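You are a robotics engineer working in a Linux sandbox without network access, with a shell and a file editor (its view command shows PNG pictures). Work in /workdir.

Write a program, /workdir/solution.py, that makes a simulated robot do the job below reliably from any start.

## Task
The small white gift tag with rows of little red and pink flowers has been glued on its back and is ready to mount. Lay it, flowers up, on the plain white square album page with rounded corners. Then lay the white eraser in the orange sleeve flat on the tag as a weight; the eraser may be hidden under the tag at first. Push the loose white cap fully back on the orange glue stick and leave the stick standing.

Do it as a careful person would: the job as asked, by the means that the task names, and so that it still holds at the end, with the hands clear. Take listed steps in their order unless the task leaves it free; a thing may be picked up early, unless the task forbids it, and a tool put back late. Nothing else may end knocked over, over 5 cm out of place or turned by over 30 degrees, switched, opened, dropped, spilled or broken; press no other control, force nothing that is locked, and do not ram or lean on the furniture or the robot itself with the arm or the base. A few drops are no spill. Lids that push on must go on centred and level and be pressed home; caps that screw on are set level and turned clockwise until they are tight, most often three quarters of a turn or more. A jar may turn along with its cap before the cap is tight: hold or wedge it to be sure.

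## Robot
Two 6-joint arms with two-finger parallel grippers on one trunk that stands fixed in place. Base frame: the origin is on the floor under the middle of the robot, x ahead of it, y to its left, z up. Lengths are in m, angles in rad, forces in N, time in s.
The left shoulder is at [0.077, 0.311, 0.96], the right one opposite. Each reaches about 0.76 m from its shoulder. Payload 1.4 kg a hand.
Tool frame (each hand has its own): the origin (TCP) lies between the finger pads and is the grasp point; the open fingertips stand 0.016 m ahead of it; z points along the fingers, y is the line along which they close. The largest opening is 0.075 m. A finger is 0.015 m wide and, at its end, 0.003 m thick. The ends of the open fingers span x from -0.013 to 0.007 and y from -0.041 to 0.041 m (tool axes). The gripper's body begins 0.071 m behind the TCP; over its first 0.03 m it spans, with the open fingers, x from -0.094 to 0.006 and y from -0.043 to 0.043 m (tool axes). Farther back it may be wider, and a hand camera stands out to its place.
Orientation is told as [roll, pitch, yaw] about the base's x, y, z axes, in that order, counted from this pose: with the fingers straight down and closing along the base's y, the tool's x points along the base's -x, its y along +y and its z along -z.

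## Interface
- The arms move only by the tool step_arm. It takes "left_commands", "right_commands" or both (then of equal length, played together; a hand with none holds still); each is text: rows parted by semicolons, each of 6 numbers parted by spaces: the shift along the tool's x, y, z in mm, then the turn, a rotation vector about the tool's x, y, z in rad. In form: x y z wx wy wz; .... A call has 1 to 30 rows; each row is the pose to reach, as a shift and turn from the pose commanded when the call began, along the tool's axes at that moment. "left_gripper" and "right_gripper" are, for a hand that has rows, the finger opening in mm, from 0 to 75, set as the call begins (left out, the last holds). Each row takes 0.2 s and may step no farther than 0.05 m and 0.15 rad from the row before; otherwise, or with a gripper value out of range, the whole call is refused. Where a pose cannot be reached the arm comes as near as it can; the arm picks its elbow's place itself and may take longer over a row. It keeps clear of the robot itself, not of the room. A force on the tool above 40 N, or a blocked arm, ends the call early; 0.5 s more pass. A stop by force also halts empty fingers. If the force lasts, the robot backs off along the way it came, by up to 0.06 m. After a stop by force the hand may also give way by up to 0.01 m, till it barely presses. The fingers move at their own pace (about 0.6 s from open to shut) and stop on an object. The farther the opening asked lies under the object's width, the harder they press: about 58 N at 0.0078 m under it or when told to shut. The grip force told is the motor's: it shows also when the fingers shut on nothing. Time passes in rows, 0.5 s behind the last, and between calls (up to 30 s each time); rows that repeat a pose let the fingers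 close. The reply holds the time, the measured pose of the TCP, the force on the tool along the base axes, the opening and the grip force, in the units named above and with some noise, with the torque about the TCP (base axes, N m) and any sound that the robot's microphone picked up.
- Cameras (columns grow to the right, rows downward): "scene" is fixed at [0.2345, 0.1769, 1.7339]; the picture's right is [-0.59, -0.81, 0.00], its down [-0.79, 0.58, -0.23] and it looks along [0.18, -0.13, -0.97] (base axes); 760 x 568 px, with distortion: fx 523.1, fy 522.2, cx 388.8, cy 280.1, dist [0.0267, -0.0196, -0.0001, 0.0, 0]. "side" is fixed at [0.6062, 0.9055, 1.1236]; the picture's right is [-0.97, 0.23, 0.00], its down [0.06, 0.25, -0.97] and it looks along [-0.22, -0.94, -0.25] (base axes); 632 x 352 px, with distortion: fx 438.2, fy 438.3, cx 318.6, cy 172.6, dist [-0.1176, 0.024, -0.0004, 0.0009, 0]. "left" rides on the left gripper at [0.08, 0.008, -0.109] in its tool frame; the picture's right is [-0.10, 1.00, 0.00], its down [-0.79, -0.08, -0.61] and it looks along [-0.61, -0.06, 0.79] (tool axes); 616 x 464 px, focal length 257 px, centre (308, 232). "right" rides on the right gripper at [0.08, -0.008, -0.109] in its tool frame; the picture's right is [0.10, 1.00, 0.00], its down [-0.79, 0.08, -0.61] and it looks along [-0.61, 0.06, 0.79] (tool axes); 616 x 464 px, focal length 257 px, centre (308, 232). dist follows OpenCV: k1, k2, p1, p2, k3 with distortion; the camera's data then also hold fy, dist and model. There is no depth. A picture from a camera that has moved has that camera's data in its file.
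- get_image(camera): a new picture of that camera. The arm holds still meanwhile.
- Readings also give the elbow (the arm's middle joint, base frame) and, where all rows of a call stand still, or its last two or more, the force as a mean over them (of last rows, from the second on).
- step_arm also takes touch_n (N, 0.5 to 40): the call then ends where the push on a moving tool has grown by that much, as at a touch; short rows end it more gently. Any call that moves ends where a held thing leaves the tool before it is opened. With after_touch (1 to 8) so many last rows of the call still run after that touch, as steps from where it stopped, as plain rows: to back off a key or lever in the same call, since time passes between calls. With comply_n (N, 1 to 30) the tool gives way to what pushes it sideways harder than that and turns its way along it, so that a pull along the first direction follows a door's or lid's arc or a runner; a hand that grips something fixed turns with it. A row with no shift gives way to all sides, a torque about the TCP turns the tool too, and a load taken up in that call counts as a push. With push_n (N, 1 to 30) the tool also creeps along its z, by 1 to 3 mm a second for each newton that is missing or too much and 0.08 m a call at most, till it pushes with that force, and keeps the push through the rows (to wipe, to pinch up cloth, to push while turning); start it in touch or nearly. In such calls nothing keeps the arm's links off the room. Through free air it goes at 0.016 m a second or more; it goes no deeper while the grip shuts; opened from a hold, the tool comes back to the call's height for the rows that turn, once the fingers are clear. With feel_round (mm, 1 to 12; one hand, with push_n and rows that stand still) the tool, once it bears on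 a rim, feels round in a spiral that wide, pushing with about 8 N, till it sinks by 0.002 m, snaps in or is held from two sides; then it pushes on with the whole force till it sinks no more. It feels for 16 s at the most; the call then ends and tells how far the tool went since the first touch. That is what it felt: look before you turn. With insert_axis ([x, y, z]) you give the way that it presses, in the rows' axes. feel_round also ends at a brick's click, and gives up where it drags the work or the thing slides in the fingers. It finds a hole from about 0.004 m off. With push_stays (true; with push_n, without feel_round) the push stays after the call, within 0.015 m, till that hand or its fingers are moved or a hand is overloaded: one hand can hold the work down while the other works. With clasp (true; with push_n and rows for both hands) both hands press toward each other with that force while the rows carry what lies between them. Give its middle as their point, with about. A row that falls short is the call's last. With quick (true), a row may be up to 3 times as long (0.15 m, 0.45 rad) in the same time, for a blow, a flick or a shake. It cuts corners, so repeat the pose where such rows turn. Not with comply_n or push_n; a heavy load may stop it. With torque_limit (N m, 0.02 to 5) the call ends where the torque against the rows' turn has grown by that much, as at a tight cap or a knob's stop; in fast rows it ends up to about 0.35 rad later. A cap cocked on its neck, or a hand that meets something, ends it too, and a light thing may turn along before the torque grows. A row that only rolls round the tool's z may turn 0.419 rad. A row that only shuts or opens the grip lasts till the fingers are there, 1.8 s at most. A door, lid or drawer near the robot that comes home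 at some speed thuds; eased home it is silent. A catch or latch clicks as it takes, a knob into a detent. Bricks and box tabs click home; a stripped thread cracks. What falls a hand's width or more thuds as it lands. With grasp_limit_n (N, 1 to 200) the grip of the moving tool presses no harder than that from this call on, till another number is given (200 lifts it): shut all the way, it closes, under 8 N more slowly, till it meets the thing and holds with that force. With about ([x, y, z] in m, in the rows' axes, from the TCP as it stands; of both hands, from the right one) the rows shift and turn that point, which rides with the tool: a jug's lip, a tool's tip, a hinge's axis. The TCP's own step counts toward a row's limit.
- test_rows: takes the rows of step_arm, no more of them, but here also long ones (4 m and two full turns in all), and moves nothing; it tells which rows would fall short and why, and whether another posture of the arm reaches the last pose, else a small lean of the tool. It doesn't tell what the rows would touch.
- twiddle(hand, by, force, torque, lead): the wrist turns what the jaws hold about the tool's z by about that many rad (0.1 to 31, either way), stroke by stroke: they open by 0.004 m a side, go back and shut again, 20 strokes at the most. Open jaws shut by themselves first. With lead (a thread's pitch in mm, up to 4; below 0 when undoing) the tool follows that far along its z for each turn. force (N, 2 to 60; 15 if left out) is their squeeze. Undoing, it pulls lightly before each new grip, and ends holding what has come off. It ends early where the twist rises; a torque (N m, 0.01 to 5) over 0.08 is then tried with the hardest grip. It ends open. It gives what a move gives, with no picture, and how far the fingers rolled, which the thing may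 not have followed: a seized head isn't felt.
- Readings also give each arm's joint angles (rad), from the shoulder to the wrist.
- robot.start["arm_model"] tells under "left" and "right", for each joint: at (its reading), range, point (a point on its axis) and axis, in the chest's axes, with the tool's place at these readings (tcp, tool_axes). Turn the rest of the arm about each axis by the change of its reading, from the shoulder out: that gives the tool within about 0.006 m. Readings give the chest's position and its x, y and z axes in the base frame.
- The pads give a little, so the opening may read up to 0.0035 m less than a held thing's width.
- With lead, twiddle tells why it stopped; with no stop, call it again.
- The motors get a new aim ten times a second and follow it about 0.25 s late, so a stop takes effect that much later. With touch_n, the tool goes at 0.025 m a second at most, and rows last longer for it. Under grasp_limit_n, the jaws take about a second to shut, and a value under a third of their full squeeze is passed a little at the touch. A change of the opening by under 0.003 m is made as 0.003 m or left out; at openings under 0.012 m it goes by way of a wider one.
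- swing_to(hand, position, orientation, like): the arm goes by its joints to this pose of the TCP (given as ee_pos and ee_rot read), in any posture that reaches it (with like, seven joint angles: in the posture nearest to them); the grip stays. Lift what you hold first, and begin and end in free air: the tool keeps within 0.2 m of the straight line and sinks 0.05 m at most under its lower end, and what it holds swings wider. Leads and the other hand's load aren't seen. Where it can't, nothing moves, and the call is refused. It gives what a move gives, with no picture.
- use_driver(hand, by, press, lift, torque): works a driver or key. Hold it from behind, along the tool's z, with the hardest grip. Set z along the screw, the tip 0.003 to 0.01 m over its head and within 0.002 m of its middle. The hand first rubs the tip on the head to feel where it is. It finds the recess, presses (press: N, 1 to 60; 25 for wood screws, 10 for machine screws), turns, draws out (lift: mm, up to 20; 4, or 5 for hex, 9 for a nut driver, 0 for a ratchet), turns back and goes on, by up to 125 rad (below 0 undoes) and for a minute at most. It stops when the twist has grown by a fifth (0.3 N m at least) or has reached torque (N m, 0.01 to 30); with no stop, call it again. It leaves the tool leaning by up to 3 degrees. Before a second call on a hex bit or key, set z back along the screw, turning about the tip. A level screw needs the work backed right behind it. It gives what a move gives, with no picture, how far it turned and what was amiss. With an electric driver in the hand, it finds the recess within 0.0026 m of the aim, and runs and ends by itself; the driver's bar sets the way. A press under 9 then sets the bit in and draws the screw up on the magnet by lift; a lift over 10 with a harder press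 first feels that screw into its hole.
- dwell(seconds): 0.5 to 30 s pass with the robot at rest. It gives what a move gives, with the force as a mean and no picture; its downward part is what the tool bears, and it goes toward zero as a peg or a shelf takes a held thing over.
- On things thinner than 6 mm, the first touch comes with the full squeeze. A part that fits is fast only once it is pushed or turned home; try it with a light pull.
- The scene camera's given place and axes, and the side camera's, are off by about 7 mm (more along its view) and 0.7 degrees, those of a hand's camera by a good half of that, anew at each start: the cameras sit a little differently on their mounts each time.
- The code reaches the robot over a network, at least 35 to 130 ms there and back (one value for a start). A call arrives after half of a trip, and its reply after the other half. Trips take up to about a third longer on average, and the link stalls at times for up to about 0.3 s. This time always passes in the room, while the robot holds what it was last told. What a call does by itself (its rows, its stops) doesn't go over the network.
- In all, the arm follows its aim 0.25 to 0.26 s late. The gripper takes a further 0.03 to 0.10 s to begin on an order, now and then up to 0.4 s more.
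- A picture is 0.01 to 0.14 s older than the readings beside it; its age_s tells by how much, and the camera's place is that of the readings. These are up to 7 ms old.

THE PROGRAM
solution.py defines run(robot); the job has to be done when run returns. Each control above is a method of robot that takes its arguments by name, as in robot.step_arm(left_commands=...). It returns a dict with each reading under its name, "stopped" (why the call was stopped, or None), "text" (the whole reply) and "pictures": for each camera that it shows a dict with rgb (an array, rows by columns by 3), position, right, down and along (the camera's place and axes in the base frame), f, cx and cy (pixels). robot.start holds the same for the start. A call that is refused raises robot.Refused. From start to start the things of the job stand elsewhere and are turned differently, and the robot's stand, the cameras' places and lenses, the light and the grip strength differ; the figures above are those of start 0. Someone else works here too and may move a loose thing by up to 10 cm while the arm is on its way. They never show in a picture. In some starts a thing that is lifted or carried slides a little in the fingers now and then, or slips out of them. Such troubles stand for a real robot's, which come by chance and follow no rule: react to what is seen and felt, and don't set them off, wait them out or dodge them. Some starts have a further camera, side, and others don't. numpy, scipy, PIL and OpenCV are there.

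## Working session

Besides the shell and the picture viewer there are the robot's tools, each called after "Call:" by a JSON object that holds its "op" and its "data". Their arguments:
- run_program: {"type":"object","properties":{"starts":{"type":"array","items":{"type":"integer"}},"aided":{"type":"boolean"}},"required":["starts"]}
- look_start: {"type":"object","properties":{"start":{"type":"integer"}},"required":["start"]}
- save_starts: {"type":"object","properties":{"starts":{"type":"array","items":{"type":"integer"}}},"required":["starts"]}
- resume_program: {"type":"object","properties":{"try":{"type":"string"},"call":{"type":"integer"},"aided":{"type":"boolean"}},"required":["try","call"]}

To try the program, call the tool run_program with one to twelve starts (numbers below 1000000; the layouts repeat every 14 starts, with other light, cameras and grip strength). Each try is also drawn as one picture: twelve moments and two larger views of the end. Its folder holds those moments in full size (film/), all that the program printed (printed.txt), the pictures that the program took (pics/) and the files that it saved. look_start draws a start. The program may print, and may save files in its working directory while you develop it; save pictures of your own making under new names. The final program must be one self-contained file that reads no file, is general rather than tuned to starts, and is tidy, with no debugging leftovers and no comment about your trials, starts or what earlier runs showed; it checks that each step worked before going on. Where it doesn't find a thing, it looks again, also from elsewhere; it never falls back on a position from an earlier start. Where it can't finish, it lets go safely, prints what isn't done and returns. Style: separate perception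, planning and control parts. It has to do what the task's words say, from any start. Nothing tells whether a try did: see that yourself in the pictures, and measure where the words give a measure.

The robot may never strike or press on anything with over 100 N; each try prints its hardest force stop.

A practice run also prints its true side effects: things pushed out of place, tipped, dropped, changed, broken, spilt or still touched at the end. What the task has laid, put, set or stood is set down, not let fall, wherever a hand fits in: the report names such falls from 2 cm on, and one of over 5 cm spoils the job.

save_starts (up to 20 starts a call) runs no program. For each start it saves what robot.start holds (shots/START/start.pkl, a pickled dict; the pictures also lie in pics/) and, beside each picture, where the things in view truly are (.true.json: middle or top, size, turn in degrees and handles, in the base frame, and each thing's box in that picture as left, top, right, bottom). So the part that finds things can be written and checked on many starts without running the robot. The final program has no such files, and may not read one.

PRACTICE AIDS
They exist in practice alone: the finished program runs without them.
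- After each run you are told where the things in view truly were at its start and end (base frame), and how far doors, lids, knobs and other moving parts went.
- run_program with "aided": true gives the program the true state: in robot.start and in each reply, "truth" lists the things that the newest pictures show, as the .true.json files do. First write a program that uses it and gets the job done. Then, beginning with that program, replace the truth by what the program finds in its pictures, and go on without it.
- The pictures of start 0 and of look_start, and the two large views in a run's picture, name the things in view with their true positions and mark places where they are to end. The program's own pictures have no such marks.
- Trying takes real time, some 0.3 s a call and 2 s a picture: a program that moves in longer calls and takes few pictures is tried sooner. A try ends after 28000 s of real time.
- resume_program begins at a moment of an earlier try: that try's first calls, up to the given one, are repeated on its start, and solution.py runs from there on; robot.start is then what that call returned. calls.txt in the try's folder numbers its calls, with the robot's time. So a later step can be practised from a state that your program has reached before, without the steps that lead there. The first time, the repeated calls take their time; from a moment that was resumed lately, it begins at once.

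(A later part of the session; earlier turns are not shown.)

Call:
{"op": "run_program", "data": {"starts": [7,8,12,4,14,15,16,17], "aided": true}}

```text
start 7: the program ran to its end; ended at 125 s after 110 calls; force stops 0; side effects: none; picture: runs/035_start7/film.png
truly, at the start (base frame, m): floral tag middle [0.499, 0.21, 0.772], turned -90.0 degrees; album page middle [0.446, 0.028, 0.76], turned 34.0 degrees; eraser middle [0.5, 0.21, 0.766], turned -90.0 degrees; glue stick middle [0.515, -0.344, 0.803], turned -141.0 degrees; glue stick cap middle [0.44, -0.2, 0.777], turned -90.0 degrees; glue core middle [0.515, -0.344, 0.823], slid to -0.0 (shut 0.0, open 0.012); glue stick knob middle [0.515, -0.344, 0.764], turned to -0.0 degrees (shut 0.0, open 720.0)
truly, at the end (base frame, m): floral tag middle [0.446, 0.025, 0.761], turned -147.0 degrees; album page middle [0.447, 0.027, 0.76], turned 34.0 degrees; eraser middle [0.443, 0.023, 0.767], turned -146.0 degrees; glue stick middle [0.514, -0.344, 0.803], turned -141.0 degrees; glue stick cap middle [0.514, -0.344, 0.841], turned -110.0 degrees; glue stick knob middle [0.514, -0.344, 0.764], turned to 0.1 degrees (shut 0.0, open 720.0)
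truly, parts that move: glue core slides from 0 (shut) to 12 (open) mm: -0 at the start, -0 to -0 on the way, 0 at the end; glue stick knob turns from 0 (shut) to 720 (open) degrees: -0 at the start, -0 to 0.1 on the way, 0.1 at the end; tag end turns from 0 (shut) to 80 (open) degrees: 0 at the start, 0 to 0 on the way, 0 at the end; clip jaw turns from 0 (shut) to 32 (open) degrees: 2 at the start, 2 to 2 on the way, 2 at the end; tin lid turns from 0 (shut) to 115 (open) degrees: -0 at the start, -0 to -0 on the way, -0 at the end; tag end turns from 0 (shut) to 80 (open) degrees: 0 at the start, 0 to 0 on the way, 0 at the end; tag end turns from 0 (shut) to 80 (open) degrees: 0 at the start, 0 to 0 on the way, -0 at the end; booklet cover turns from 0 (shut) to 178 (open) degrees: -0 at the start, -0 to -0 on the way, -0 at the end

start 8: the program ran to its end; ended at 135 s after 120 calls; force stops 0; side effects: none; picture: runs/035_start8/film.png
truly, at the start (base frame, m): floral tag middle [0.549, 0.21, 0.772], turned -90.0 degrees; album page middle [0.571, 0.095, 0.76], turned 118.0 degrees; eraser middle [0.55, 0.21, 0.766], turned -90.0 degrees; glue stick middle [0.464, -0.254, 0.803], turned 128.0 degrees; glue core middle [0.464, -0.254, 0.823], slid to -0.0 (shut 0.0, open 0.012); glue stick knob middle [0.464, -0.254, 0.764], turned to -0.0 degrees (shut 0.0, open 720.0); glue stick cap middle [0.49, -0.2, 0.777], turned -90.0 degrees
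truly, at the end (base frame, m): floral tag middle [0.573, 0.1, 0.761], turned -64.0 degrees; album page middle [0.573, 0.096, 0.76], turned 118.0 degrees; eraser middle [0.574, 0.098, 0.767], turned -63.0 degrees; glue stick middle [0.463, -0.254, 0.803], turned 128.0 degrees; glue stick cap middle [0.463, -0.254, 0.841], turned -121.0 degrees; glue stick knob middle [0.463, -0.254, 0.764], turned to 0.0 degrees (shut 0.0, open 720.0)
truly, parts that move: glue core slides from 0 (shut) to 12 (open) mm: -0 at the start, -0 to -0 on the way, 0 at the end; glue stick knob turns from 0 (shut) to 720 (open) degrees: -0 at the start, -0 to -0 on the way, 0 at the end; clip jaw turns from 0 (shut) to 32 (open) degrees: 2 at the start, 2 to 2 on the way, 2 at the end; tag end turns from 0 (shut) to 80 (open) degrees: 0 at the start, 0 to 0 on the way, 0 at the end; tin lid turns from 0 (shut) to 115 (open) degrees: -0 at the start, -0 to -0 on the way, -0 at the end; booklet cover turns from 0 (shut) to 178 (open) degrees: -0 at the start, -0 to -0 on the way, -0 at the end; tag end turns from 0 (shut) to 80 (open) degrees: -0 at the start, -0 to -0 on the way, -0 at the end; tag end turns from 0 (shut) to 80 (open) degrees: -0 at the start, -0 to -0 on the way, -0 at the end

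start 12: the program ran to its end; ended at 129 s after 112 calls; force stops 0; side effects: none; picture: runs/035_start12/film.png
truly, at the start (base frame, m): floral tag middle [0.549, 0.21, 0.772], turned -90.0 degrees; album page middle [0.674, -0.007, 0.76], turned -150.0 degrees; eraser middle [0.55, 0.21, 0.766], turned -90.0 degrees; glue stick middle [0.543, -0.143, 0.803], turned -72.0 degrees; glue stick cap middle [0.49, -0.2, 0.777], turned -90.0 degrees; glue core middle [0.543, -0.143, 0.823], slid to -0.0 (shut 0.0, open 0.012); glue stick knob middle [0.543, -0.143, 0.764], turned to -0.0 degrees (shut 0.0, open 720.0)
truly, at the end (base frame, m): floral tag middle [0.675, -0.009, 0.761], turned -138.0 degrees; album page middle [0.677, -0.009, 0.76], turned -150.0 degrees; eraser middle [0.671, -0.009, 0.767], turned -125.0 degrees; glue stick middle [0.539, -0.144, 0.803], turned -71.0 degrees
truly, parts that move: glue core slides from 0 (shut) to 12 (open) mm: -0 at the start, -0 to -0 on the way, 0 at the end; glue stick knob turns from 0 (shut) to 720 (open) degrees: -0 at the start, -0 to 0.1 on the way, 0 at the end; clip jaw turns from 0 (shut) to 32 (open) degrees: 2 at the start, 2 to 2 on the way, 2 at the end; tag end turns from 0 (shut) to 80 (open) degrees: 0 at the start, 0 to 0 on the way, 0 at the end; tin lid turns from 0 (shut) to 115 (open) degrees: -0 at the start, -0 to -0 on the way, -0 at the end; booklet cover turns from 0 (shut) to 178 (open) degrees: -0 at the start, -0 to -0 on the way, -0 at the end; tag end turns from 0 (shut) to 80 (open) degrees: -0 at the start, -0 to -0 on the way, -0 at the end; tag end turns from 0 (shut) to 80 (open) degrees: 0 at the start, 0 to 0 on the way, -0 at the end

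start 4: the program ran to its end; ended at 137 s after 115 calls; force stops 0; side effects: none; picture: runs/035_start4/film.png
truly, at the start (base frame, m): floral tag middle [0.499, 0.21, 0.772], turned -90.0 degrees; album page middle [0.586, -0.077, 0.76], turned -80.0 degrees; eraser middle [0.5, 0.21, 0.766], turned -90.0 degrees; glue stick middle [0.453, -0.326, 0.803], turned -100.0 degrees; glue core middle [0.453, -0.326, 0.823], slid to -0.0 (shut 0.0, open 0.012); glue stick cap middle [0.44, -0.2, 0.777], turned -90.0 degrees; glue stick knob middle [0.453, -0.326, 0.764], turned to -0.0 degrees (shut 0.0, open 720.0); plain gift tag middle [0.683, 0.415, 0.76], turned 121.0 degrees
truly, at the end (base frame, m): floral tag middle [0.592, -0.074, 0.761], turned -91.0 degrees; album page middle [0.587, -0.077, 0.76], turned -80.0 degrees; eraser middle [0.588, -0.075, 0.767], turned -115.0 degrees; glue stick middle [0.452, -0.326, 0.803], turned -99.0 degrees; glue stick cap middle [0.452, -0.326, 0.841], turned -109.0 degrees; glue core middle [0.452, -0.326, 0.823], slid to 0.0 (shut 0.0, open 0.012); glue stick knob middle [0.452, -0.326, 0.764], turned to 0.0 degrees (shut 0.0, open 720.0)
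truly, parts that move: glue core slides from 0 (shut) to 12 (open) mm: -0 at the start, -0 to -0 on the way, 0 at the end; glue stick knob turns from 0 (shut) to 720 (open) degrees: -0 at the start, -0 to -0 on the way, 0 at the end; clip jaw turns from 0 (shut) to 32 (open) degrees: 2 at the start, 2 to 2 on the way, 2 at the end; tag end turns from 0 (shut) to 80 (open) degrees: 0 at the start, 0 to 0 on the way, 0 at the end; tin lid turns from 0 (shut) to 115 (open) degrees: -0 at the start, -0 to -0 on the way, -0 at the end; booklet cover turns from 0 (shut) to 178 (open) degrees: -0 at the start, -0 to -0 on the way, -0 at the end; tag end turns from 0 (shut) to 80 (open) degrees: 0 at the start, 0 to 0 on the way, 0 at the end; tag end turns from 0 (shut) to 80 (open) degrees: -0 at the start, -0 to -0 on the way, -0 at the end

start 14: the program ran to its end; ended at 120 s after 106 calls; force stops 0; side effects: none; picture: runs/035_start14/film.png
truly, at the start (base frame, m): floral tag middle [0.549, 0.26, 0.772], turned -90.0 degrees; album page middle [0.501, -0.004, 0.76], turned -84.0 degrees; eraser middle [0.55, 0.26, 0.766], turned -90.0 degrees; glue stick middle [0.564, -0.086, 0.803], turned 30.0 degrees; glue stick cap middle [0.49, -0.15, 0.777], turned -90.0 degrees; glue core middle [0.564, -0.086, 0.823], slid to -0.0 (shut 0.0, open 0.012); glue stick knob middle [0.564, -0.086, 0.764], turned to -0.0 degrees (shut 0.0, open 720.0)
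truly, at the end (base frame, m): floral tag middle [0.501, -0.004, 0.761], turned -86.0 degrees; album page middle [0.502, -0.004, 0.76], turned -84.0 degrees; eraser middle [0.502, -0.007, 0.767], turned -86.0 degrees; glue stick middle [0.564, -0.086, 0.803], turned 30.0 degrees
truly, parts that move: glue core slides from 0 (shut) to 12 (open) mm: -0 at the start, -0 to -0 on the way, -0 at the end; glue stick knob turns from 0 (shut) to 720 (open) degrees: -0 at the start, -0 to -0 on the way, 0 at the end; clip jaw turns from 0 (shut) to 32 (open) degrees: 2 at the start, 2 to 2 on the way, 2 at the end; tag end turns from 0 (shut) to 80 (open) degrees: 0 at the start, 0 to 0 on the way, 0 at the end; tin lid turns from 0 (shut) to 115 (open) degrees: -0 at the start, -0 to -0 on the way, -0 at the end; booklet cover turns from 0 (shut) to 178 (open) degrees: -0 at the start, -0 to -0 on the way, -0 at the end; tag end turns from 0 (shut) to 80 (open) degrees: -0 at the start, -0 to -0 on the way, -0 at the end; pliers handle turns from 0 (shut) to 8 (open) degrees: -0 at the start, -0 to -0 on the way, -0 at the end

start 15: the program ran to its end; ended at 118 s after 107 calls; force stops 0; side effects: none; picture: runs/035_start15/film.png
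truly, at the start (base frame, m): floral tag middle [0.499, 0.26, 0.772], turned -90.0 degrees; album page middle [0.464, -0.014, 0.76], turned -2.0 degrees; eraser middle [0.5, 0.26, 0.766], turned -90.0 degrees; glue stick middle [0.477, -0.237, 0.803], turned -41.0 degrees; glue core middle [0.477, -0.237, 0.823], slid to -0.0 (shut 0.0, open 0.012); glue stick cap middle [0.44, -0.15, 0.777], turned -90.0 degrees; glue stick knob middle [0.477, -0.237, 0.764], turned to -0.0 degrees (shut 0.0, open 720.0)
truly, at the end (base frame, m): floral tag middle [0.466, -0.016, 0.761], turned -94.0 degrees; album page middle [0.465, -0.014, 0.76], turned -2.0 degrees; eraser middle [0.466, -0.018, 0.767], turned -92.0 degrees; glue stick middle [0.476, -0.238, 0.803], turned -41.0 degrees; glue stick cap middle [0.476, -0.238, 0.841], turned -105.0 degrees; glue core middle [0.476, -0.238, 0.823], slid to 0.0 (shut 0.0, open 0.012); glue stick knob middle [0.476, -0.238, 0.764], turned to 0.0 degrees (shut 0.0, open 720.0)
truly, parts that move: glue core slides from 0 (shut) to 12 (open) mm: -0 at the start, -0 to -0 on the way, 0 at the end; glue stick knob turns from 0 (shut) to 720 (open) degrees: -0 at the start, -0 to -0 on the way, 0 at the end; tag end turns from 0 (shut) to 80 (open) degrees: 0 at the start, 0 to 0 on the way, 0 at the end; clip jaw turns from 0 (shut) to 32 (open) degrees: 2 at the start, 2 to 2 on the way, 2 at the end; tin lid turns from 0 (shut) to 115 (open) degrees: -0 at the start, -0 to -0 on the way, -0 at the end; booklet cover turns from 0 (shut) to 178 (open) degrees: -0 at the start, -0 to -0 on the way, -0 at the end; tag end turns from 0 (shut) to 80 (open) degrees: -0 at the start, -0 to -0 on the way, -0 at the end; tag end turns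 from 0 (shut) to 80 (open) degrees: 0 at the start, 0 to 0 on the way, 0 at the end

start 16: the program ran to its end; ended at 134 s after 113 calls; force stops 0; side effects: none; picture: runs/035_start16/film.png
truly, at the start (base frame, m): floral tag middle [0.499, 0.26, 0.772], turned -90.0 degrees; album page middle [0.594, 0.105, 0.76], turned 44.0 degrees; eraser middle [0.5, 0.26, 0.766], turned -90.0 degrees; glue stick middle [0.596, -0.162, 0.803], turned -56.0 degrees; glue stick cap middle [0.44, -0.15, 0.777], turned -90.0 degrees; glue core middle [0.596, -0.162, 0.823], slid to -0.0 (shut 0.0, open 0.012); glue stick knob middle [0.596, -0.162, 0.764], turned to -0.0 degrees (shut 0.0, open 720.0)
truly, at the end (base frame, m): floral tag middle [0.595, 0.105, 0.761], turned -135.0 degrees; album page middle [0.595, 0.105, 0.76], turned 44.0 degrees; eraser middle [0.593, 0.103, 0.767], turned -135.0 degrees; glue stick middle [0.596, -0.162, 0.803], turned -55.0 degrees
truly, parts that move: glue core slides from 0 (shut) to 12 (open) mm: -0 at the start, -0 to -0 on the way, -0 at the end; glue stick knob turns from 0 (shut) to 720 (open) degrees: -0 at the start, -0 to -0 on the way, 0 at the end; clip jaw turns from 0 (shut) to 32 (open) degrees: 2 at the start, 2 to 2 on the way, 2 at the end; tag end turns from 0 (shut) to 80 (open) degrees: 0 at the start, 0 to 0 on the way, 0 at the end; tin lid turns from 0 (shut) to 115 (open) degrees: -0 at the start, -0 to -0 on the way, -0 at the end; booklet cover turns from 0 (shut) to 178 (open) degrees: -0 at the start, -0 to -0 on the way, -0 at the end; tag end turns from 0 (shut) to 80 (open) degrees: -0 at the start, -0 to -0 on the way, -0 at the end; tag end turns from 0 (shut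) to 80 (open) degrees: 0 at the start, 0 to 0 on the way, 0 at the end

start 17: the program ran to its end; ended at 114 s after 101 calls; force stops 0; side effects: none; picture: runs/035_start17/film.png
truly, at the start (base frame, m): floral tag middle [0.499, 0.26, 0.772], turned -90.0 degrees; album page middle [0.531, 0.076, 0.76], turned 136.0 degrees; eraser middle [0.5, 0.26, 0.766], turned -90.0 degrees; glue stick middle [0.544, -0.124, 0.803], turned -104.0 degrees; glue stick cap middle [0.44, -0.15, 0.777], turned -90.0 degrees; glue core middle [0.544, -0.124, 0.823], slid to -0.0 (shut 0.0, open 0.012); glue stick knob middle [0.544, -0.124, 0.764], turned to -0.0 degrees (shut 0.0, open 720.0)
truly, at the end (base frame, m): floral tag middle [0.531, 0.075, 0.761], turned -135.0 degrees; album page middle [0.532, 0.076, 0.76], turned 136.0 degrees; eraser middle [0.528, 0.073, 0.767], turned -136.0 degrees; glue stick middle [0.544, -0.124, 0.803], turned -104.0 degrees
truly, parts that move: glue core slides from 0 (shut) to 12 (open) mm: -0 at the start, -0 to -0 on the way, -0 at the end; glue stick knob turns from 0 (shut) to 720 (open) degrees: -0 at the start, -0 to -0 on the way, 0 at the end; tag end turns from 0 (shut) to 80 (open) degrees: 0 at the start, 0 to 0 on the way, 0 at the end; clip jaw turns from 0 (shut) to 32 (open) degrees: 2 at the start, 2 to 2 on the way, 2 at the end; tin lid turns from 0 (shut) to 115 (open) degrees: -0 at the start, -0 to -0 on the way, -0 at the end; booklet cover turns from 0 (shut) to 178 (open) degrees: -0 at the start, -0 to -0 on the way, -0 at the end; tag end turns from 0 (shut) to 80 (open) degrees: 0 at the start, 0 to 0 on the way, 0 at the end; tag end turns from 0 (shut) to 80 (open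) degrees: -0 at the start, -0 to -0 on the way, -0 at the end
```

```bash
cd /workdir && cat dev/rs.sh && dev/rs.sh 035 XXX | head -250; wc -l src/*
```

```text
#!/bin/bash
# results of a run
cd /workdir; for d in $(ls -d runs/$1_start* | sort -t t -k3 -n); do echo "== $d"; grep -vE "${2:-^  }" $d/res.txt | sed 's/array//g' | cut -c1-230; grep -h Traceback -A12 $d/printed.txt | tail -4; done
== runs/035_start4
tag on page [5.   0.95] -11 ('true', ([5., 3., 1.]), -91.0, -80.0)
TROUBLE the eraser has moved tag[592,-74,761]-91/0 page[587,-77,760]-80/0 eraser[558,166,766]-89/0 stick[453,-326,803]-100/0 cap[440,-200,777]-90/0
  eraser z [ 6.17  4.11 25.46] (([ 4.,  5., 26.]),)
  eraser z [2.97 2.91 8.11] (([0., 4., 9.]),)
eraser [-3.94  1.7  -0.01] ('true', ([-4., -1.,  6.]), -115.0, -91.0)
  over neck [ 1.75 -1.66 -8.81] (([-14.,   2.,  59.]),)
  over neck [1.96 0.99 0.13] (([-13.,   0.,  50.]),)
  seat [-0.27 -0.11  4.36] tilt [ 3.49 -1.21  0.  ] z 3.3  ((0.849, 1), 4)
  seat [-0.56 -0.01  7.89] tilt [-0.93 -0.02  0.  ] z 7.3  ((0.845, 2), 0)
  seat [-0.23 -0.07 10.74] tilt [-0.91 -0.04  0.  ] z 11.2  ((0.842, 2), 0)
  seat [-0.55 -0.04 12.54] tilt [ 0.4  -0.24  0.  ] z 13.3 snap ((0.841, 2), 1)
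  seat [-0.59 -0.06 12.61] tilt [ 0.5  -0.37  0.  ] z 12.7 snap ((0.841, 1), 1)
  capped 0.85 open 0.50
END tag[592,-74,761]-91/0 page[587,-77,760]-80/0 eraser[588,-75,767]-115/0 stick[452,-326,803]-99/0 cap[452,-326,841]-109/0
== runs/035_start7
tag on page [-2.15 -4.02] 0 ('true', ([-1., -2.,  1.]), -147.0, 34.0)
  eraser z [-3.67 -1.   27.12] (([-4., -1., 27.]),)
  eraser z [-4.77 -1.13 11.5 ] (([-5., -1., 12.]),)
eraser [-1.08  1.27  0.67] ('true', ([-3., -2.,  6.]), -146.0, -147.0)
  over neck [ 1.16 -0.08 -9.23] (([-13.,   1.,  60.]),)
  over neck [ 1.76  1.6  -1.82] (([-12.,   0.,  51.]),)
  over neck [-0.54  0.89  2.12] (([-11.,   0.,  49.]),)
  over neck [1.53 0.36 0.65] (([-12.,   1.,  49.]),)
  seat [0.43 0.02 0.45] tilt [6.12 0.12 0.  ] z 0.8  ((0.852, 1), 6)
  seat [-0.37  0.02  4.18] tilt [-1.23  0.13  0.  ] z 4.5  ((0.849, 3), 1)
  seat [ 0.05 -0.    7.84] tilt [-0.5 -0.3  0. ] z 9.2  ((0.844, 3), 0)
  seat [ 0.05  0.   10.29] tilt [ 1.   -0.28  0.  ] z 12.1  ((0.842, 3), 1)
  seat [-0.27  0.   11.8 ] tilt [1.87 0.2  0.  ] z 14.7 snap ((0.841, 2), 2)
  seat [ 0.02  0.02 11.52] tilt [1.65 0.2  0.  ] z 13.4 snap ((0.841, 2), 2)
  capped 0.80 open 0.47
END tag[446,25,761]-147/0 page[447,27,760]34/0 eraser[443,23,767]-146/0 stick[514,-344,803]-141/0 cap[514,-344,841]-110/0
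== runs/035_start8
tag on page [0.55 2.15] -1 ('true', ([0., 4., 1.]), -64.0, 118.0)
TROUBLE the eraser is no longer in its place tag[573,100,761]-64/0 page[573,96,760]118/0 eraser[477,259,766]-100/0 stick[464,-254,803]128/0 cap[490,-200,777]-90/0
  eraser z [ 0.16  4.41 28.27] (([ 1.,  4., 28.]),)
  eraser z [-0.68  3.55 13.28] (([ 0.,  3., 13.]),)
eraser [-1.    0.78  0.62] ('true', ([ 1., -2.,  6.]), -63.0, -64.0)
  over neck [  2.35   0.78 -13.18] (([-14.,  -2.,  63.]),)
  over neck [-0.17  0.23  1.81] (([-13.,  -2.,  49.]),)
  over neck [-1.02 -0.2  -0.16] (([-13.,  -1.,  51.]),)
  seat [-0.22 -0.02  4.15] tilt [3.06 0.52 0.  ] z 2.2  ((0.85, 2), 3)
  seat [ 0.42 -0.08  8.15] tilt [-0.99  0.21  0.  ] z 6.9  ((0.845, 1), 1)
  seat [-0.58 -0.02 11.91] tilt [-0.01  0.23  0.  ] z 10.1  ((0.842, 1), 0)
  seat [-0.79  0.03 13.43] tilt [-0.58  0.14  0.  ] z 11.4 snap ((0.841, 1), 1)
  seat [-0.72  0.02 13.33] tilt [-0.66  0.01  0.  ] z 11.1 snap ((0.841, 1), 1)
  capped 0.74 open 0.43
END tag[573,100,761]-64/0 page[573,96,760]118/0 eraser[574,98,767]-63/0 stick[463,-254,803]128/0 cap[463,-254,841]-121/0
== runs/035_start12
tag on page [-3.37 -1.12] 13 ('true', ([-2.,  1.,  1.]), -138.0, -149.0)
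  eraser z [-3.03  2.19 28.4 ] (([-4.,  2., 29.]),)
  eraser z [-5.44  1.77 10.66] (([-7.,  2., 11.]),)
eraser [-2.19  1.67  0.34] ('true', ([-4.,  0.,  6.]), -125.0, -138.0)
  over neck [  1.49  -0.47 -11.33] (([-15.,  -5.,  62.]),)
SLID [-0.02 -0.1  -1.08 -0.29 -2.58  0.18]
  over neck [ 1.1  -1.84 -0.18] (([-15.,  -3.,  51.]),)
  over neck [ 1.28 -0.98 -1.2 ] (([-14.,  -4.,  52.]),)
  seat [-0.08 -0.05  1.21] tilt [ 5.48 -0.48  0.  ] z -0.2  ((0.853, 2), 6)
  seat [-0.16 -0.01  1.22] tilt [ 4.46 -0.06  0.  ] z 0.1  ((0.853, 2), 5)
  seat [ 0.26 -0.05  0.59] tilt [ 3.63 -0.05  0.  ] z 0.4  ((0.853, 2), 4)
  seat [-0.72 -0.03  9.26] tilt [ 1.47 -0.33  0.  ] z 8.7  ((0.844, 4), 2)
  seat [-0.89 -0.04 11.07] tilt [ 1.13 -0.49  0.  ] z 11.7  ((0.842, 3), 1)
  seat [-1.47  0.   12.74] tilt [ 2.37 -0.31  0.  ] z 13.6 snap ((0.841, 2), 2)
  seat [-1.11 -0.01 12.37] tilt [ 2.02 -0.27  0.  ] z 12.6 snap ((0.841, 2), 2)
  capped 0.77 open 0.43
END tag[675,-9,761]-138/0 page[677,-9,760]-150/0 eraser[671,-9,767]-125/0 stick[539,-144,803]-71/0 cap[539,-144,841]-88/0
== runs/035_start14
tag on page [-0.42 -1.93] -1 ('true', ([-1.,  0.,  1.]), -86.0, -84.0)
SLID [ 2.87  0.35  1.15 -0.05  3.    0.29]
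  eraser z [-3.28 -0.32 23.06] (([-3., -1., 23.]),)
  eraser z [-2.75 -0.06 11.55] (([-2., -1., 11.]),)
eraser [-0.66  0.02  1.04] ('true', ([ 1., -3.,  6.]), -86.0, -86.0)
  over neck [  2.3    0.7  -10.58] (([-14.,  -7.,  61.]),)
  over neck [ 0.57 -0.45  0.09] (([-12.,  -5.,  50.]),)
  seat [ 0.54 -0.01  2.56] tilt [4.07 1.03 0.  ] z 1.7  ((0.851, 1), 4)
  seat [-0.63  0.05 11.71] tilt [-0.81  0.02  0.  ] z 10.3  ((0.842, 0), 0)
  seat [-0.41  0.08 11.53] tilt [-0.23  0.2   0.  ] z 11.6  ((0.842, 1), 0)
  seat [-0.77  0.07 13.26] tilt [-0.74  0.19  0.  ] z 13.6 snap ((0.841, 0), 0)
  seat [-0.76  0.07 13.24] tilt [-0.72  0.25  0.  ] z 12.8 snap ((0.841, 0), 0)
  capped 0.77 open 0.47
END tag[501,-4,761]-86/0 page[502,-4,760]-84/0 eraser[502,-7,767]-86/0 stick[564,-86,803]30/0 cap[564,-86,841]-87/0
== runs/035_start15
tag on page [ 1.09 -3.78] 0 ('true', ([ 1., -2.,  1.]), -94.0, -2.0)
  eraser z [-1.47 -2.29 25.2 ] (([-1., -3., 25.]),)
  eraser z [-0.44 -2.48 14.32] (([ 0., -3., 14.]),)
eraser [-0.12  0.77 -0.  ] ('true', ([ 0., -2.,  6.]), -92.0, -94.0)
  over neck [ 1.51  1.59 -9.95] (([-13.,  -4.,  60.]),)
  over neck [ 0.94 -0.62  0.97] (([-13.,  -1.,  51.]),)
  seat [-0.52 -0.    3.51] tilt [3.12 0.61 0.  ] z 3.2  ((0.85, 1), 3)
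  seat [-0.63  0.03  7.7 ] tilt [-0.24  0.21  0.  ] z 7.6  ((0.846, 2), 0)
  seat [-0.72 -0.02 11.51] tilt [ 0.15 -0.04  0.  ] z 12.1  ((0.842, 1), 1)
  seat [-0.97  0.04 12.98] tilt [ 0.59 -0.33  0.  ] z 13.8 snap ((0.841, 1), 1)
  seat [-0.5   0.02 12.56] tilt [ 0.59 -0.34  0.  ] z 13.2 snap ((0.841, 1), 1)
  capped 0.82 open 0.50
END tag[466,-16,761]-94/0 page[465,-14,760]-2/0 eraser[466,-18,767]-92/0 stick[476,-238,803]-41/0 cap[476,-238,841]-105/0
== runs/035_start16
tag on page [-1.65 -1.35] 1 ('true', ([0., 0., 1.]), -135.0, 44.0)
TROUBLE the eraser has moved tag[595,105,761]-135/0 page[595,105,760]44/0 eraser[489,206,766]-95/0 stick[596,-162,803]-56/0 cap[440,-150,777]-90/0
  eraser z [-2.96  2.44 28.75] (([-4.,  2., 29.]),)
  eraser z [-2.86  0.44 13.19] (([-3., -1., 13.]),)
eraser [ 0.11  0.22 -0.76] ('true', ([-2., -2.,  6.]), -135.0, -135.0)
  over neck [ 2.14  0.67 -9.71] (([-13.,  -4.,  60.]),)
  over neck [-1.03  0.53  0.79] (([-12.,  -4.,  50.]),)
  seat [-0.18  0.01  3.96] tilt [ 0.62 -0.46  0.  ] z 3.9  ((0.849, 0), 1)
  seat [-0.2  -0.05 10.82] tilt [-0.24 -0.3   0.  ] z 10.8  ((0.842, 0), 0)
  seat [-0.2  -0.05 10.85] tilt [ 0.11 -0.31  0.  ] z 12.1  ((0.842, 0), 0)
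  seat [-0.67 -0.03 12.69] tilt [ 0.23 -0.17  0.  ] z 14.7 snap ((0.841, 0), 0)
  seat [-0.33 -0.02 12.33] tilt [ 0.2  -0.09  0.  ] z 13.3 snap ((0.841, 0), 0)
  capped 0.69 open 0.46
END tag[595,105,761]-135/0 page[595,105,760]44/0 eraser[593,103,767]-135/0 stick[596,-162,803]-55/0 cap[596,-162,841]-96/0
== runs/035_start17
tag on page [-1.65 -2.05] -1 ('true', ([-1., -1.,  1.]), -135.0, 136.0)
  eraser z [-2.27  1.03 27.55] (([-3.,  0., 28.]),)
  eraser z [-3.61 -1.3  12.44] (([-4., -2., 13.]),)
eraser [-1.63  0.82  0.86] ('true', ([-3., -2.,  6.]), -136.0, -135.0)
  over neck [ 1.52 -0.72 -9.55] (([-14.,  -4.,  60.]),)
  over neck [ 0.56  1.19 -0.16] (([-13.,  -6.,  51.]),)
  seat [-0.23  0.08  5.53] tilt [0.7  0.25 0.  ] z 5.0  ((0.847, 1), 1)
  seat [ 0.24 -0.02 10.06] tilt [-0.71 -0.16  0.  ] z 10.0  ((0.843, 1), 1)
  seat [ 0.15 -0.01 10.41] tilt [ 0.85 -0.19  0.  ] z 11.3  ((0.842, 1), 1)
  seat [-0.12  0.02 11.93] tilt [ 0.69 -0.26  0.  ] z 13.4 snap ((0.841, 0), 0)
  seat [ 0.13  0.03 11.67] tilt [ 0.68 -0.15  0.  ] z 12.4 snap ((0.841, 0), 0)
  capped 0.83 open 0.47
END tag[531,75,761]-135/0 page[532,76,760]136/0 eraser[528,73,767]-136/0 stick[544,-124,803]-104/0 cap[544,-124,841]-92/0
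   98 src/00_geometry.py
  228 src/10_vision.py
  139 src/20_shapes.py
  261 src/30_finding.py
  110 src/40_kinematics.py
  168 src/50_planning.py
  172 src/60_control.py
  444 src/70_job.py
 1620 total
```

```bash
cd /workdir && cat src/00_geometry.py src/10_vision.py src/20_shapes.py
```

```text
"""Mount the floral tag on the album page, weigh it down with the eraser and cap the glue stick.

Parts: geometry, perception (pictures to poses), planning (poses to hand poses), control (hand
poses to motion) and the job's steps. Poses are 4 x 4 matrices in the base frame; lengths are in m.
"""
from contextlib import suppress
from copy import copy
from functools import cached_property
from itertools import combinations, compress, product

import cv2
import numpy as np
from scipy import ndimage
from scipy.spatial.transform import Rotation

# ======================================================================================
# Geometry
# ======================================================================================

MM = 0.001
DEG = np.pi / 180
UP = np.array([0.0, 0.0, 1.0])
FINGERS_DOWN = np.diag([-1.0, 1.0, -1.0])


def unit(vector):
    vector = np.asarray(vector, float)
    return vector / np.maximum(np.linalg.norm(vector, axis=-1, keepdims=True), 1e-12)


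def turn(rotation_vector):
    return cv2.Rodrigues(np.array(rotation_vector, float))[0]


def turn_of(rotation):
    return Rotation.from_matrix(rotation).as_rotvec()


def make_pose(position=(0, 0, 0), rotation=np.eye(3)):
    pose = np.eye(4)
    pose[:3, :3], pose[:3, 3] = rotation, position
    return pose


def inverse(pose):
    return make_pose(-pose[:3, :3].T @ pose[:3, 3], pose[:3, :3].T)


def apply(pose, points):
    return np.asarray(points, float) @ pose[:3, :3].T + pose[:3, 3]


def shifted(pose, shift):
    return make_pose(pose[:3, 3] + shift, pose[:3, :3])


def nudged(pose, step):
    """The pose shifted by step[:3] and turned about its own origin by step[3:]."""
    return make_pose(pose[:3, 3] + step[:3], turn(step[3:]) @ pose[:3, :3])


def step_between(start, end):
    return np.r_[end[:3, 3] - start[:3, 3], turn_of(end[:3, :3] @ start[:3, :3].T)]


def axes_from(z_axis, y_hint):
    z = unit(z_axis)
    y = unit(y_hint - z * np.dot(y_hint, z))
    return np.column_stack([np.cross(y, z), y, z])


def heading(angle):
    return np.array([np.cos(angle), np.sin(angle), 0.0])


def bearing(vector):
    return np.arctan2(vector[1], vector[0])


def wrapped(angle, period=2 * np.pi):
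    return (angle + period / 2) % period - period / 2


def flat_pose(position, yaw=0.0):
    return make_pose(position, turn(UP * yaw))


def yaw_of(pose):
    return bearing(pose[:3, 0])


def level_distance(first, second):
    return np.hypot(*(np.asarray(first)[:2] - np.asarray(second)[:2]))


class Trouble(Exception):
    """A step could not be carried out as planned."""


# ======================================================================================
# Perception: cameras and outline fitting
# ======================================================================================

class View:
    """A picture together with its camera, whose tilt and height are in some doubt."""

    def __init__(self, picture, pose=None, lean_doubt=0.7 * DEG, rise_doubt=12 * MM):
        self.rgb = picture["rgb"].astype(np.float32)
        self.lean_doubt, self.rise_doubt = lean_doubt, rise_doubt
        self.pose = camera_pose(picture) if pose is None else pose
        self.focal = np.array([picture["f"], picture.get("fy", picture["f"])], float)
        self.centre = np.array([picture["cx"], picture["cy"]], float) - 0.5
        self.distortion = np.array(picture.get("dist", np.zeros(5)), float)
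        self.hidden = np.zeros(self.rgb.shape[:2], bool)
        self._tones, self._slopes = {}, {}

    @cached_property
    def smooth(self):
        return cv2.GaussianBlur(self.rgb, (0, 0), 0.6)

    @cached_property
    def patches(self):
        return Patches(self)

    def project(self, points):
        local = apply(inverse(self.pose), points)
        x, y = (local[..., i] / np.maximum(local[..., 2], 0.005) for i in (0, 1))
        k1, k2, p1, p2, k3 = self.distortion
        r2 = np.minimum(x * x + y * y, 1.5)
        radial = 1 + r2 * (k1 + r2 * (k2 + r2 * k3))
        bent = np.stack([x * radial + 2 * p1 * x * y + p2 * (r2 + 2 * x * x),
                         y * radial + p1 * (r2 + 2 * y * y) + 2 * p2 * x * y], -1)
        return bent * self.focal + self.centre

    def on_level(self, pixels, height):
        """The points at this height that the pixels show."""
        plain = (np.asarray(pixels, float).reshape(-1, 1, 2) - self.centre) / self.focal
        plain = cv2.undistortPoints(plain, np.eye(3), self.distortion)[:, 0]
        rays = np.c_[plain, np.ones(len(plain))] @ self.pose[:3, :3].T
        eye = self.pose[:3, 3]
        return eye + rays * ((height - eye[2]) / np.minimum(rays[:, 2:], -1e-3))

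    def shows(self, pixels, border=3):
        rows, columns = self.hidden.shape
        u, v = np.round(pixels[..., 0]).astype(int), np.round(pixels[..., 1]).astype(int)
        inside = (u >= border) & (u < columns - border) & (v >= border) & (v < rows - border)
        return inside & ~self.hidden[v.clip(0, rows - 1), u.clip(0, columns - 1)]

    def hide(self, points, margin=3):
        """Marks the convex hull of the points as covered by something else."""
        mask = np.zeros(self.hidden.shape, np.uint8)
        hull = cv2.convexHull(self.project(points).clip(-4000, 4000).round().astype(np.int32))
        cv2.fillConvexPoly(mask, hull, 1)
        self.hidden |= cv2.dilate(mask, np.ones((2 * margin + 1,) * 2, np.uint8)) > 0

    def tone(self, name):
        """The picture as channels in which the inside of an outline stands out."""
        if name not in self._tones:
            red, green, blue = cv2.split(self.rgb)
            grey = (red + green + blue) / 3
            self._tones[name] = {"light": lambda: grey[..., None],
                                 "dark": lambda: -grey[..., None],
                                 "red": lambda: red[..., None],
                                 "not blue": lambda: -blue[..., None],
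                                 "orange": lambda: (0.6 * red + 0.4 * green - blue)[..., None],
                                 "any": lambda: self.rgb / np.sqrt(3)}[name]()
        return self._tones[name]

    def slopes(self, name):
        """How a tone changes from column to column and from row to row."""
        if name not in self._slopes:
            self._slopes[name] = np.gradient(ndimage.gaussian_filter(self.tone(name), (1.5, 1.5, 0)),
                                             axis=(1, 0))
        return self._slopes[name]

    def colours(self, points):
        """The colours at those of the points that the picture shows."""
        pixels = self.project(points)
        return sample(self.smooth, pixels[self.shows(pixels)])


def camera_pose(picture):
    return make_pose(picture["position"], axes_from(picture["along"], np.array(picture["down"])))


def sample(image, pixels):
    """Interpolated values of an image (rows, columns, channels) at an array of pixels."""
    where = [pixels[..., 1], pixels[..., 0]]
    return np.stack([ndimage.map_coordinates(image[..., c], where, order=1, mode="nearest")
                     for c in range(image.shape[2])], -1)


class Outline:
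    """Points on a thing's visible edges, in its own frame, with the edges' directions."""

    def __init__(self):
        self.points, self.tangents, self.outwards = (np.zeros((0, 3)) for _ in range(3))
        self.tones = np.zeros(0, "U8")

    def add(self, points, tangents, outwards, tone):
        self.points = np.vstack([self.points, points])
        self.tangents = np.vstack([self.tangents, np.broadcast_to(unit(tangents), points.shape)])
        self.outwards = np.vstack([self.outwards, np.broadcast_to(unit(outwards), points.shape)])
        self.tones = np.r_[self.tones, [tone] * len(points)]
        return self

    def line(self, start, end, outward, count, tone):
        start, end = np.array(start, float), np.array(end, float)
        shares = (np.arange(count)[:, None] + 1) / (count + 1)
        return self.add(start + shares * (end - start), end - start, outward, tone)

    def arc(self, radius, height, angles, outward, tone):
        """A part of a circle round the z axis; outward None means away from the axis."""
        spokes = np.c_[np.cos(angles), np.sin(angles), np.zeros(len(angles))]
        return self.add(radius * spokes + height * UP, np.cross(UP, spokes),
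                        spokes if outward is None else outward, tone)

    def seen(self, view, pose):
        """Places in the base frame, pixels and outward normals in the picture."""
        places = apply(pose, self.points)
        pixels = view.project(places)
        along = unit(view.project(apply(pose, self.points + 1e-4 * self.tangents)) - pixels)
        out = view.project(apply(pose, self.points + 1e-4 * self.outwards)) - pixels
        normals = along[:, ::-1] * [1, -1]
        return places, pixels, normals * np.where((normals * out).sum(1) < 0, -1, 1)[:, None]


def find_edges(view, pixels, normals, tones, reach):
    """Offset along each normal to the strongest edge within reach, and that edge's strength."""
    steps = np.arange(-reach - 2.5, reach + 2.6, 0.5)
    offsets, strengths = np.zeros(len(pixels)), np.zeros(len(pixels))
    for tone in set(tones):
        chosen = tones == tone
        normal = normals[chosen][:, None, None]
        across = np.array([-1.0, 0.0, 1.0])[None, None, :, None] * normal[..., ::-1] * [1, -1]
        grid = pixels[chosen][:, None, None] + steps[None, :, None, None] * normal + across
        profile = sample(view.tone(tone), grid).mean(2)
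        slope = -2 * ndimage.gaussian_filter1d(profile, 1.4, axis=1, order=1)
        slope = np.linalg.norm(slope, axis=2) if tone == "any" else slope[..., 0]
        peaks = (slope >= np.roll(slope, 1, 1)) & (slope >= np.roll(slope, -1, 1))
        favoured = peaks * np.sqrt(np.maximum(slope, 0)) * np.exp(-0.5 * (steps / reach) ** 2)
        best = favoured[:, 5:-5].argmax(1) + 5
        rows = np.arange(len(best))
        before, peak, after = (slope[rows, best + k] for k in (-1, 0, 1))
        vertex = (before - after) / np.minimum(before - 2 * peak + after, -1e-6)
        offsets[chosen] = steps[best] + 0.25 * vertex.clip(-1, 1)
        strengths[chosen] = peak * peaks[rows, best]
    return offsets, strengths


class Sighting:
    """A fitted pose. Support is the share of the visible outline that lies on edges, and
    quality the same with each point counted by how well it does."""

    def __init__(self, pose, support, quality, visible):
        self.pose, self.support, self.quality, self.visible = pose, support, quality, visible
        self.position, self.up = pose[:3, 3], pose[:3, 2]


def fit_outline(view, shape, guess, doubt, reaches=(6, 4, 3, 2, 2, 2), prior=None, axes=np.eye(3)):
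    """Moves the shape from the guess onto the picture's edges.

    doubt holds the standard deviations of the prior pose along the axes: three shifts, three turns.
    """
    pose = guess
    prior = guess if prior is None else prior
    both = np.kron(np.eye(2), axes)
    stiffness = both @ np.diag(1 / np.square(doubt)) @ both.T
    for reach in reaches:
        outline = shape.outline(apply(inverse(pose), view.pose[:3, 3]))
        places, pixels, normals = outline.seen(view, pose)
        visible = view.shows(pixels)
        offsets, strengths = find_edges(view, pixels, normals, outline.tones, reach)
        edges = pixels + offsets[:, None] * normals
        trust = visible * np.clip(strengths / FIRM_EDGE, 0, 1) ** 2
        scatter = 0.3 if reach <= 2 else reach / 4
        for _ in range(3):
            places = apply(pose, outline.points)
            pixels = view.project(places)
            misses = ((edges - pixels) * normals).sum(1)
            pull = np.stack([((view.project(places + 1e-5 * axis) - pixels) * normals).sum(1)
                             for axis in np.eye(3)], 1) / 1e-5
            jacobian = np.c_[pull, np.cross(places - pose[:3, 3], pull)]
            weights = trust / (1 + (misses / (1.5 * scatter)) ** 2) / scatter ** 2
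            hessian = jacobian.T @ (jacobian * weights[:, None]) + stiffness
            force = jacobian.T @ (weights * misses) + stiffness @ step_between(pose, prior)
            pose = nudged(pose, np.linalg.solve(hessian, force))
    shares = (visible & (strengths > FAINT_EDGE)) / max(visible.sum(), 1)
    return Sighting(pose, shares @ (np.abs(misses) < 0.8), shares @ (1 / (1 + (misses / 0.4) ** 2)),
                    visible.mean())


def search_outline(view, shape, guess, radius, count=3):
    """The guess moved across the line of sight to the best matches within radius pixels."""
    outline = shape.outline(apply(inverse(guess), view.pose[:3, 3]))
    _, pixels, normals = outline.seen(view, guess)
    size = 2 * radius + 1
    score, seen = np.zeros((size, size), np.float32), np.zeros((size, size), np.float32)
    pad = radius + size
    shown = np.pad(~view.hidden, pad).astype(np.float32)
    for tone in set(outline.tones):
        slopes = [np.pad(slope, ((pad, pad), (pad, pad), (0, 0))) for slope in view.slopes(tone)]
        chosen = outline.tones == tone
        for (u, v), normal in zip(np.round(pixels[chosen]).astype(int) + size, normals[chosen]):
            if not (0 <= u <= shown.shape[1] - size and 0 <= v <= shown.shape[0] - size):
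                continue
            window = np.s_[v:v + size, u:u + size]
            across, down = slopes[0][window], slopes[1][window]
            rise = -(across * normal[0] + down * normal[1])
            rise = np.linalg.norm(rise, axis=2) if tone == "any" else rise[..., 0]
            total = np.sqrt((across ** 2 + down ** 2).sum(2))
            score += shown[window] * rise * np.abs(rise) / (total ** 2 + FAINT_EDGE ** 2)
            seen += shown[window]
    score /= np.maximum(seen, 0.7 * len(pixels))
    depth = apply(inverse(view.pose), guess[:3, 3])[2]
    matches = []
    for _ in range(count):
        v, u = np.unravel_index(score.argmax(), score.shape)
        slide = view.pose[:3, :2] @ (np.array([u - radius, v - radius]) / view.focal * depth)
        matches.append(shifted(guess, slide))
        cv2.circle(score, (int(u), int(v)), 6, -1.0, -1)
    return matches


FAINT_EDGE, FIRM_EDGE = 2.0, 5.0    # grey levels per pixel


# ======================================================================================
# Perception: the shapes of the things and of the fingers
# ======================================================================================

TABLE = 0.76    # height of the table top


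class Card:
    """A flat sheet round its origin, given by the straight stretches of its edge."""

    def __init__(self, stretches, tone):
        self.edge = Outline()
        self.corners = np.array([[*point, 0.0] for pair in stretches for point in pair]) * MM
        for start, end in zip(self.corners[::2], self.corners[1::2]):
            count = max(3, round(np.linalg.norm(end - start) / (3 * MM)))
            self.edge.line(start, end, np.cross(end - start, UP), count, tone)

    def outline(self, eye):
        return self.edge


def closed(corners):
    return list(zip(corners, corners[1:] + corners[:1]))


# The tag's x axis points from its edge with the two clipped corners to its plain long edge.
FLOWERS_OFF_CENTRE = 3 * MM
TAG = Card(closed([(25, -34), (25, 34), (-14, 34), (-25, 25), (-25, -25), (-14, -34)]), "red")
PAGE = Card([((40, -33), (40, 33)), ((35, 38), (-35, 38)),
             ((-40, 33), (-40, -33)), ((-35, -38), (35, -38))], "light")


class Blocks:
    """Boxes along x, each (from, to, width, height, tone) in mm, round the axis at the given height.

    Orange ones are sleeves: they have no end faces of their own.
    """

    def __init__(self, axis_height, blocks):
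        self.axis_height, self.blocks = axis_height, blocks

    def outline(self, eye):
        outline, axes = Outline(), np.eye(3)
        faces = [(k, side * axes[k]) for k in range(3) for side in (1, -1)]
        for start, end, width, height, tone in self.blocks:
            middle = MM * np.array([(start + end) / 2, 0, self.axis_height])
            half = MM * np.array([end - start, width, height]) / 2
            facing = [normal @ (eye - middle) > half[k] and (k > 0 or tone != "orange")
                      for k, normal in faces]
            for (i, front), (j, back) in product(compress(faces, facing),
                                                 compress(faces, np.logical_not(facing))):
                if i != j and (tone == "orange" or max(front[0], back[0]) < 1):
                    centre, along = middle + (front + back) * half, np.cross(front, back) * half
                    count = max(2, round(np.linalg.norm(along) / (1.3 * MM)))
                    outline.line(centre - along, centre + along, front + back, count, tone)
        return outline


# The eraser's x axis points from its bare end to its sleeve.
SLEEVE = Blocks(6, [(-8.7, 28.5, 22, 12, "orange")])
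ERASER = Blocks(6, [*SLEEVE.blocks, (-31.2, -8.7, 21, 10.5, "light")])
ERASER_LENGTH = 62 * MM
ERASER_CORNERS = MM * np.array(list(product((-31, 31), (-11, 11), (0, 12))))


class Turned:
    """A round thing whose origin lies on its axis, at its foot by default; measures in mm.

    A wall runs from one (radius, height) to another and has a count of points and a tone. A rim has
    a (radius, height), the side of it that shows, the way out of the thing (1 is up) and a tone.
    """

    def __init__(self, walls, rims, origin=0.0):
        self.walls, self.rims, self.origin = walls, rims, origin

    def outline(self, eye):
        outline, toward, distance = Outline(), bearing(eye), np.hypot(*eye[:2]) / MM
        for low, high, count, tone in self.walls:
            graze = np.arccos(min(low[0] / distance, 0.95))
            for spoke in (heading(toward - graze), heading(toward + graze)):
                ends = [(radius * spoke + height * UP) * MM for radius, height in (low, high)]
                outline.line(*ends, spoke, count, tone)
        for (radius, height), side, outward, tone in self.rims:
            angles = toward + (np.pi if side == "far" else 0) + np.linspace(-1.15, 1.15, 15)
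            outline.arc(radius * MM, height * MM, angles, outward * UP, tone)
        outline.points -= self.origin * UP
        return outline


CAP_RADIUS, CAP_HEIGHT, NECK_TOP = 13.15 * MM, 33.5 * MM, 75.6 * MM
SEATED_DEPTH = 11.6 * MM    # how far the neck reaches into the cap when the cap is home
CAP_HULL = np.array([CAP_RADIUS * heading(angle) + height * UP
                     for angle in np.arange(16) * np.pi / 8 for height in (0, CAP_HEIGHT)])
BODY_WALLS = [((13.7, 0), (13.7, 8), 4, "light"), ((12.5, 11), (12.5, 59), 4, "any"),
              ((12.85, 61.5), (12.85, 64), 3, "light")]
BODY_RIMS = [((13.7, 0), "near", -1, "light"), ((13, 8.9), "near", -1, "not blue"),
             ((12.8, 62.1), "near", 1, "not blue")]
CAP = Turned([((13.15, 1), (12.9, 31), 15, "light")],
             [((13.1, 0), "near", -1, "light"), ((12.5, 33), "far", 1, "light")])
STICK = Turned(BODY_WALLS + [((11.4, 67), (11.4, 75), 8, "light")],
               BODY_RIMS + [((11.5, 75.6), "near", -1, "light"), ((11.5, 75.6), "far", 1, "light")])
CAPPED_STICK = Turned(BODY_WALLS + [((13.15, 65), (12.9, 95), 15, "light")],
                      BODY_RIMS + [((12.5, 97), "far", 1, "light")])
BODY_FROM_NECK = Turned(BODY_WALLS, BODY_RIMS, origin=NECK_TOP)

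FINGERTIP = 15.5 * MM
# One finger's edge as the hand camera sees it: along the pad, round the tip, back along the
# outside. Tool axes, with y counted outward from the pad.
FINGER_EDGE = MM * np.array([[-36.9, 0, -27.7], [-7.2, 0, 15.0], [5.2, 0, 15.2], [5.8, 2.6, 15.6],
                             [6.0, 7.4, -11.8], [6.2, 20.8, -44.4]])
PINCHED_TAG = MM * np.array(list(product((-42, 42), (-2.5, 2.5), (10, 62))))    # its room, tool axes


class Fingers:
    def __init__(self, opening):
        self.edge, self.hulls = Outline(), []
        for side in (1, -1):
            corners = (FINGER_EDGE + [0, opening / 2, 0]) * [1, side, 1]
            outwards = [(0, -side, 0), (0, -side, 0), (0, 0, 1), (0, side, 0), (0, side, 0)]
            for k, count in enumerate((10, 3, 2, 7, 10)):
                self.edge.line(corners[k], corners[k + 1], outwards[k], count, "dark")
            root = MM * np.array([[6, 0, -66], [6, 29, -64], [-65, 0, -64], [-65, 18, -64]])
            root = (root + [0, opening / 2, 0]) * [1, side, 1]
            self.hulls += [corners[:5], np.vstack([corners[[0, 4, 5]], root])]
        self.hulls.append(MM * np.array([[x, y, z] for x in (7, -94) for y in (-50, 50)
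                                         for z in (-62, -120)]))

    def outline(self, eye):
        return self.edge


def fit_mount(picture, told_mount, opening):
    """A hand camera's real pose in the tool frame, from how it sees the open fingers."""
    view, fingers = View(picture, told_mount), Fingers(opening)
    doubt = np.r_[[4 * MM] * 3, [0.2 * DEG] * 3]
    fits = [fit_outline(view, fingers, guess, doubt, (8, 6, 4, 3, 2, 2), np.eye(4))
            for guess in search_outline(view, fingers, np.eye(4), 22)]
    return inverse(max(fits, key=lambda fit: fit.support).pose) @ view.pose
```

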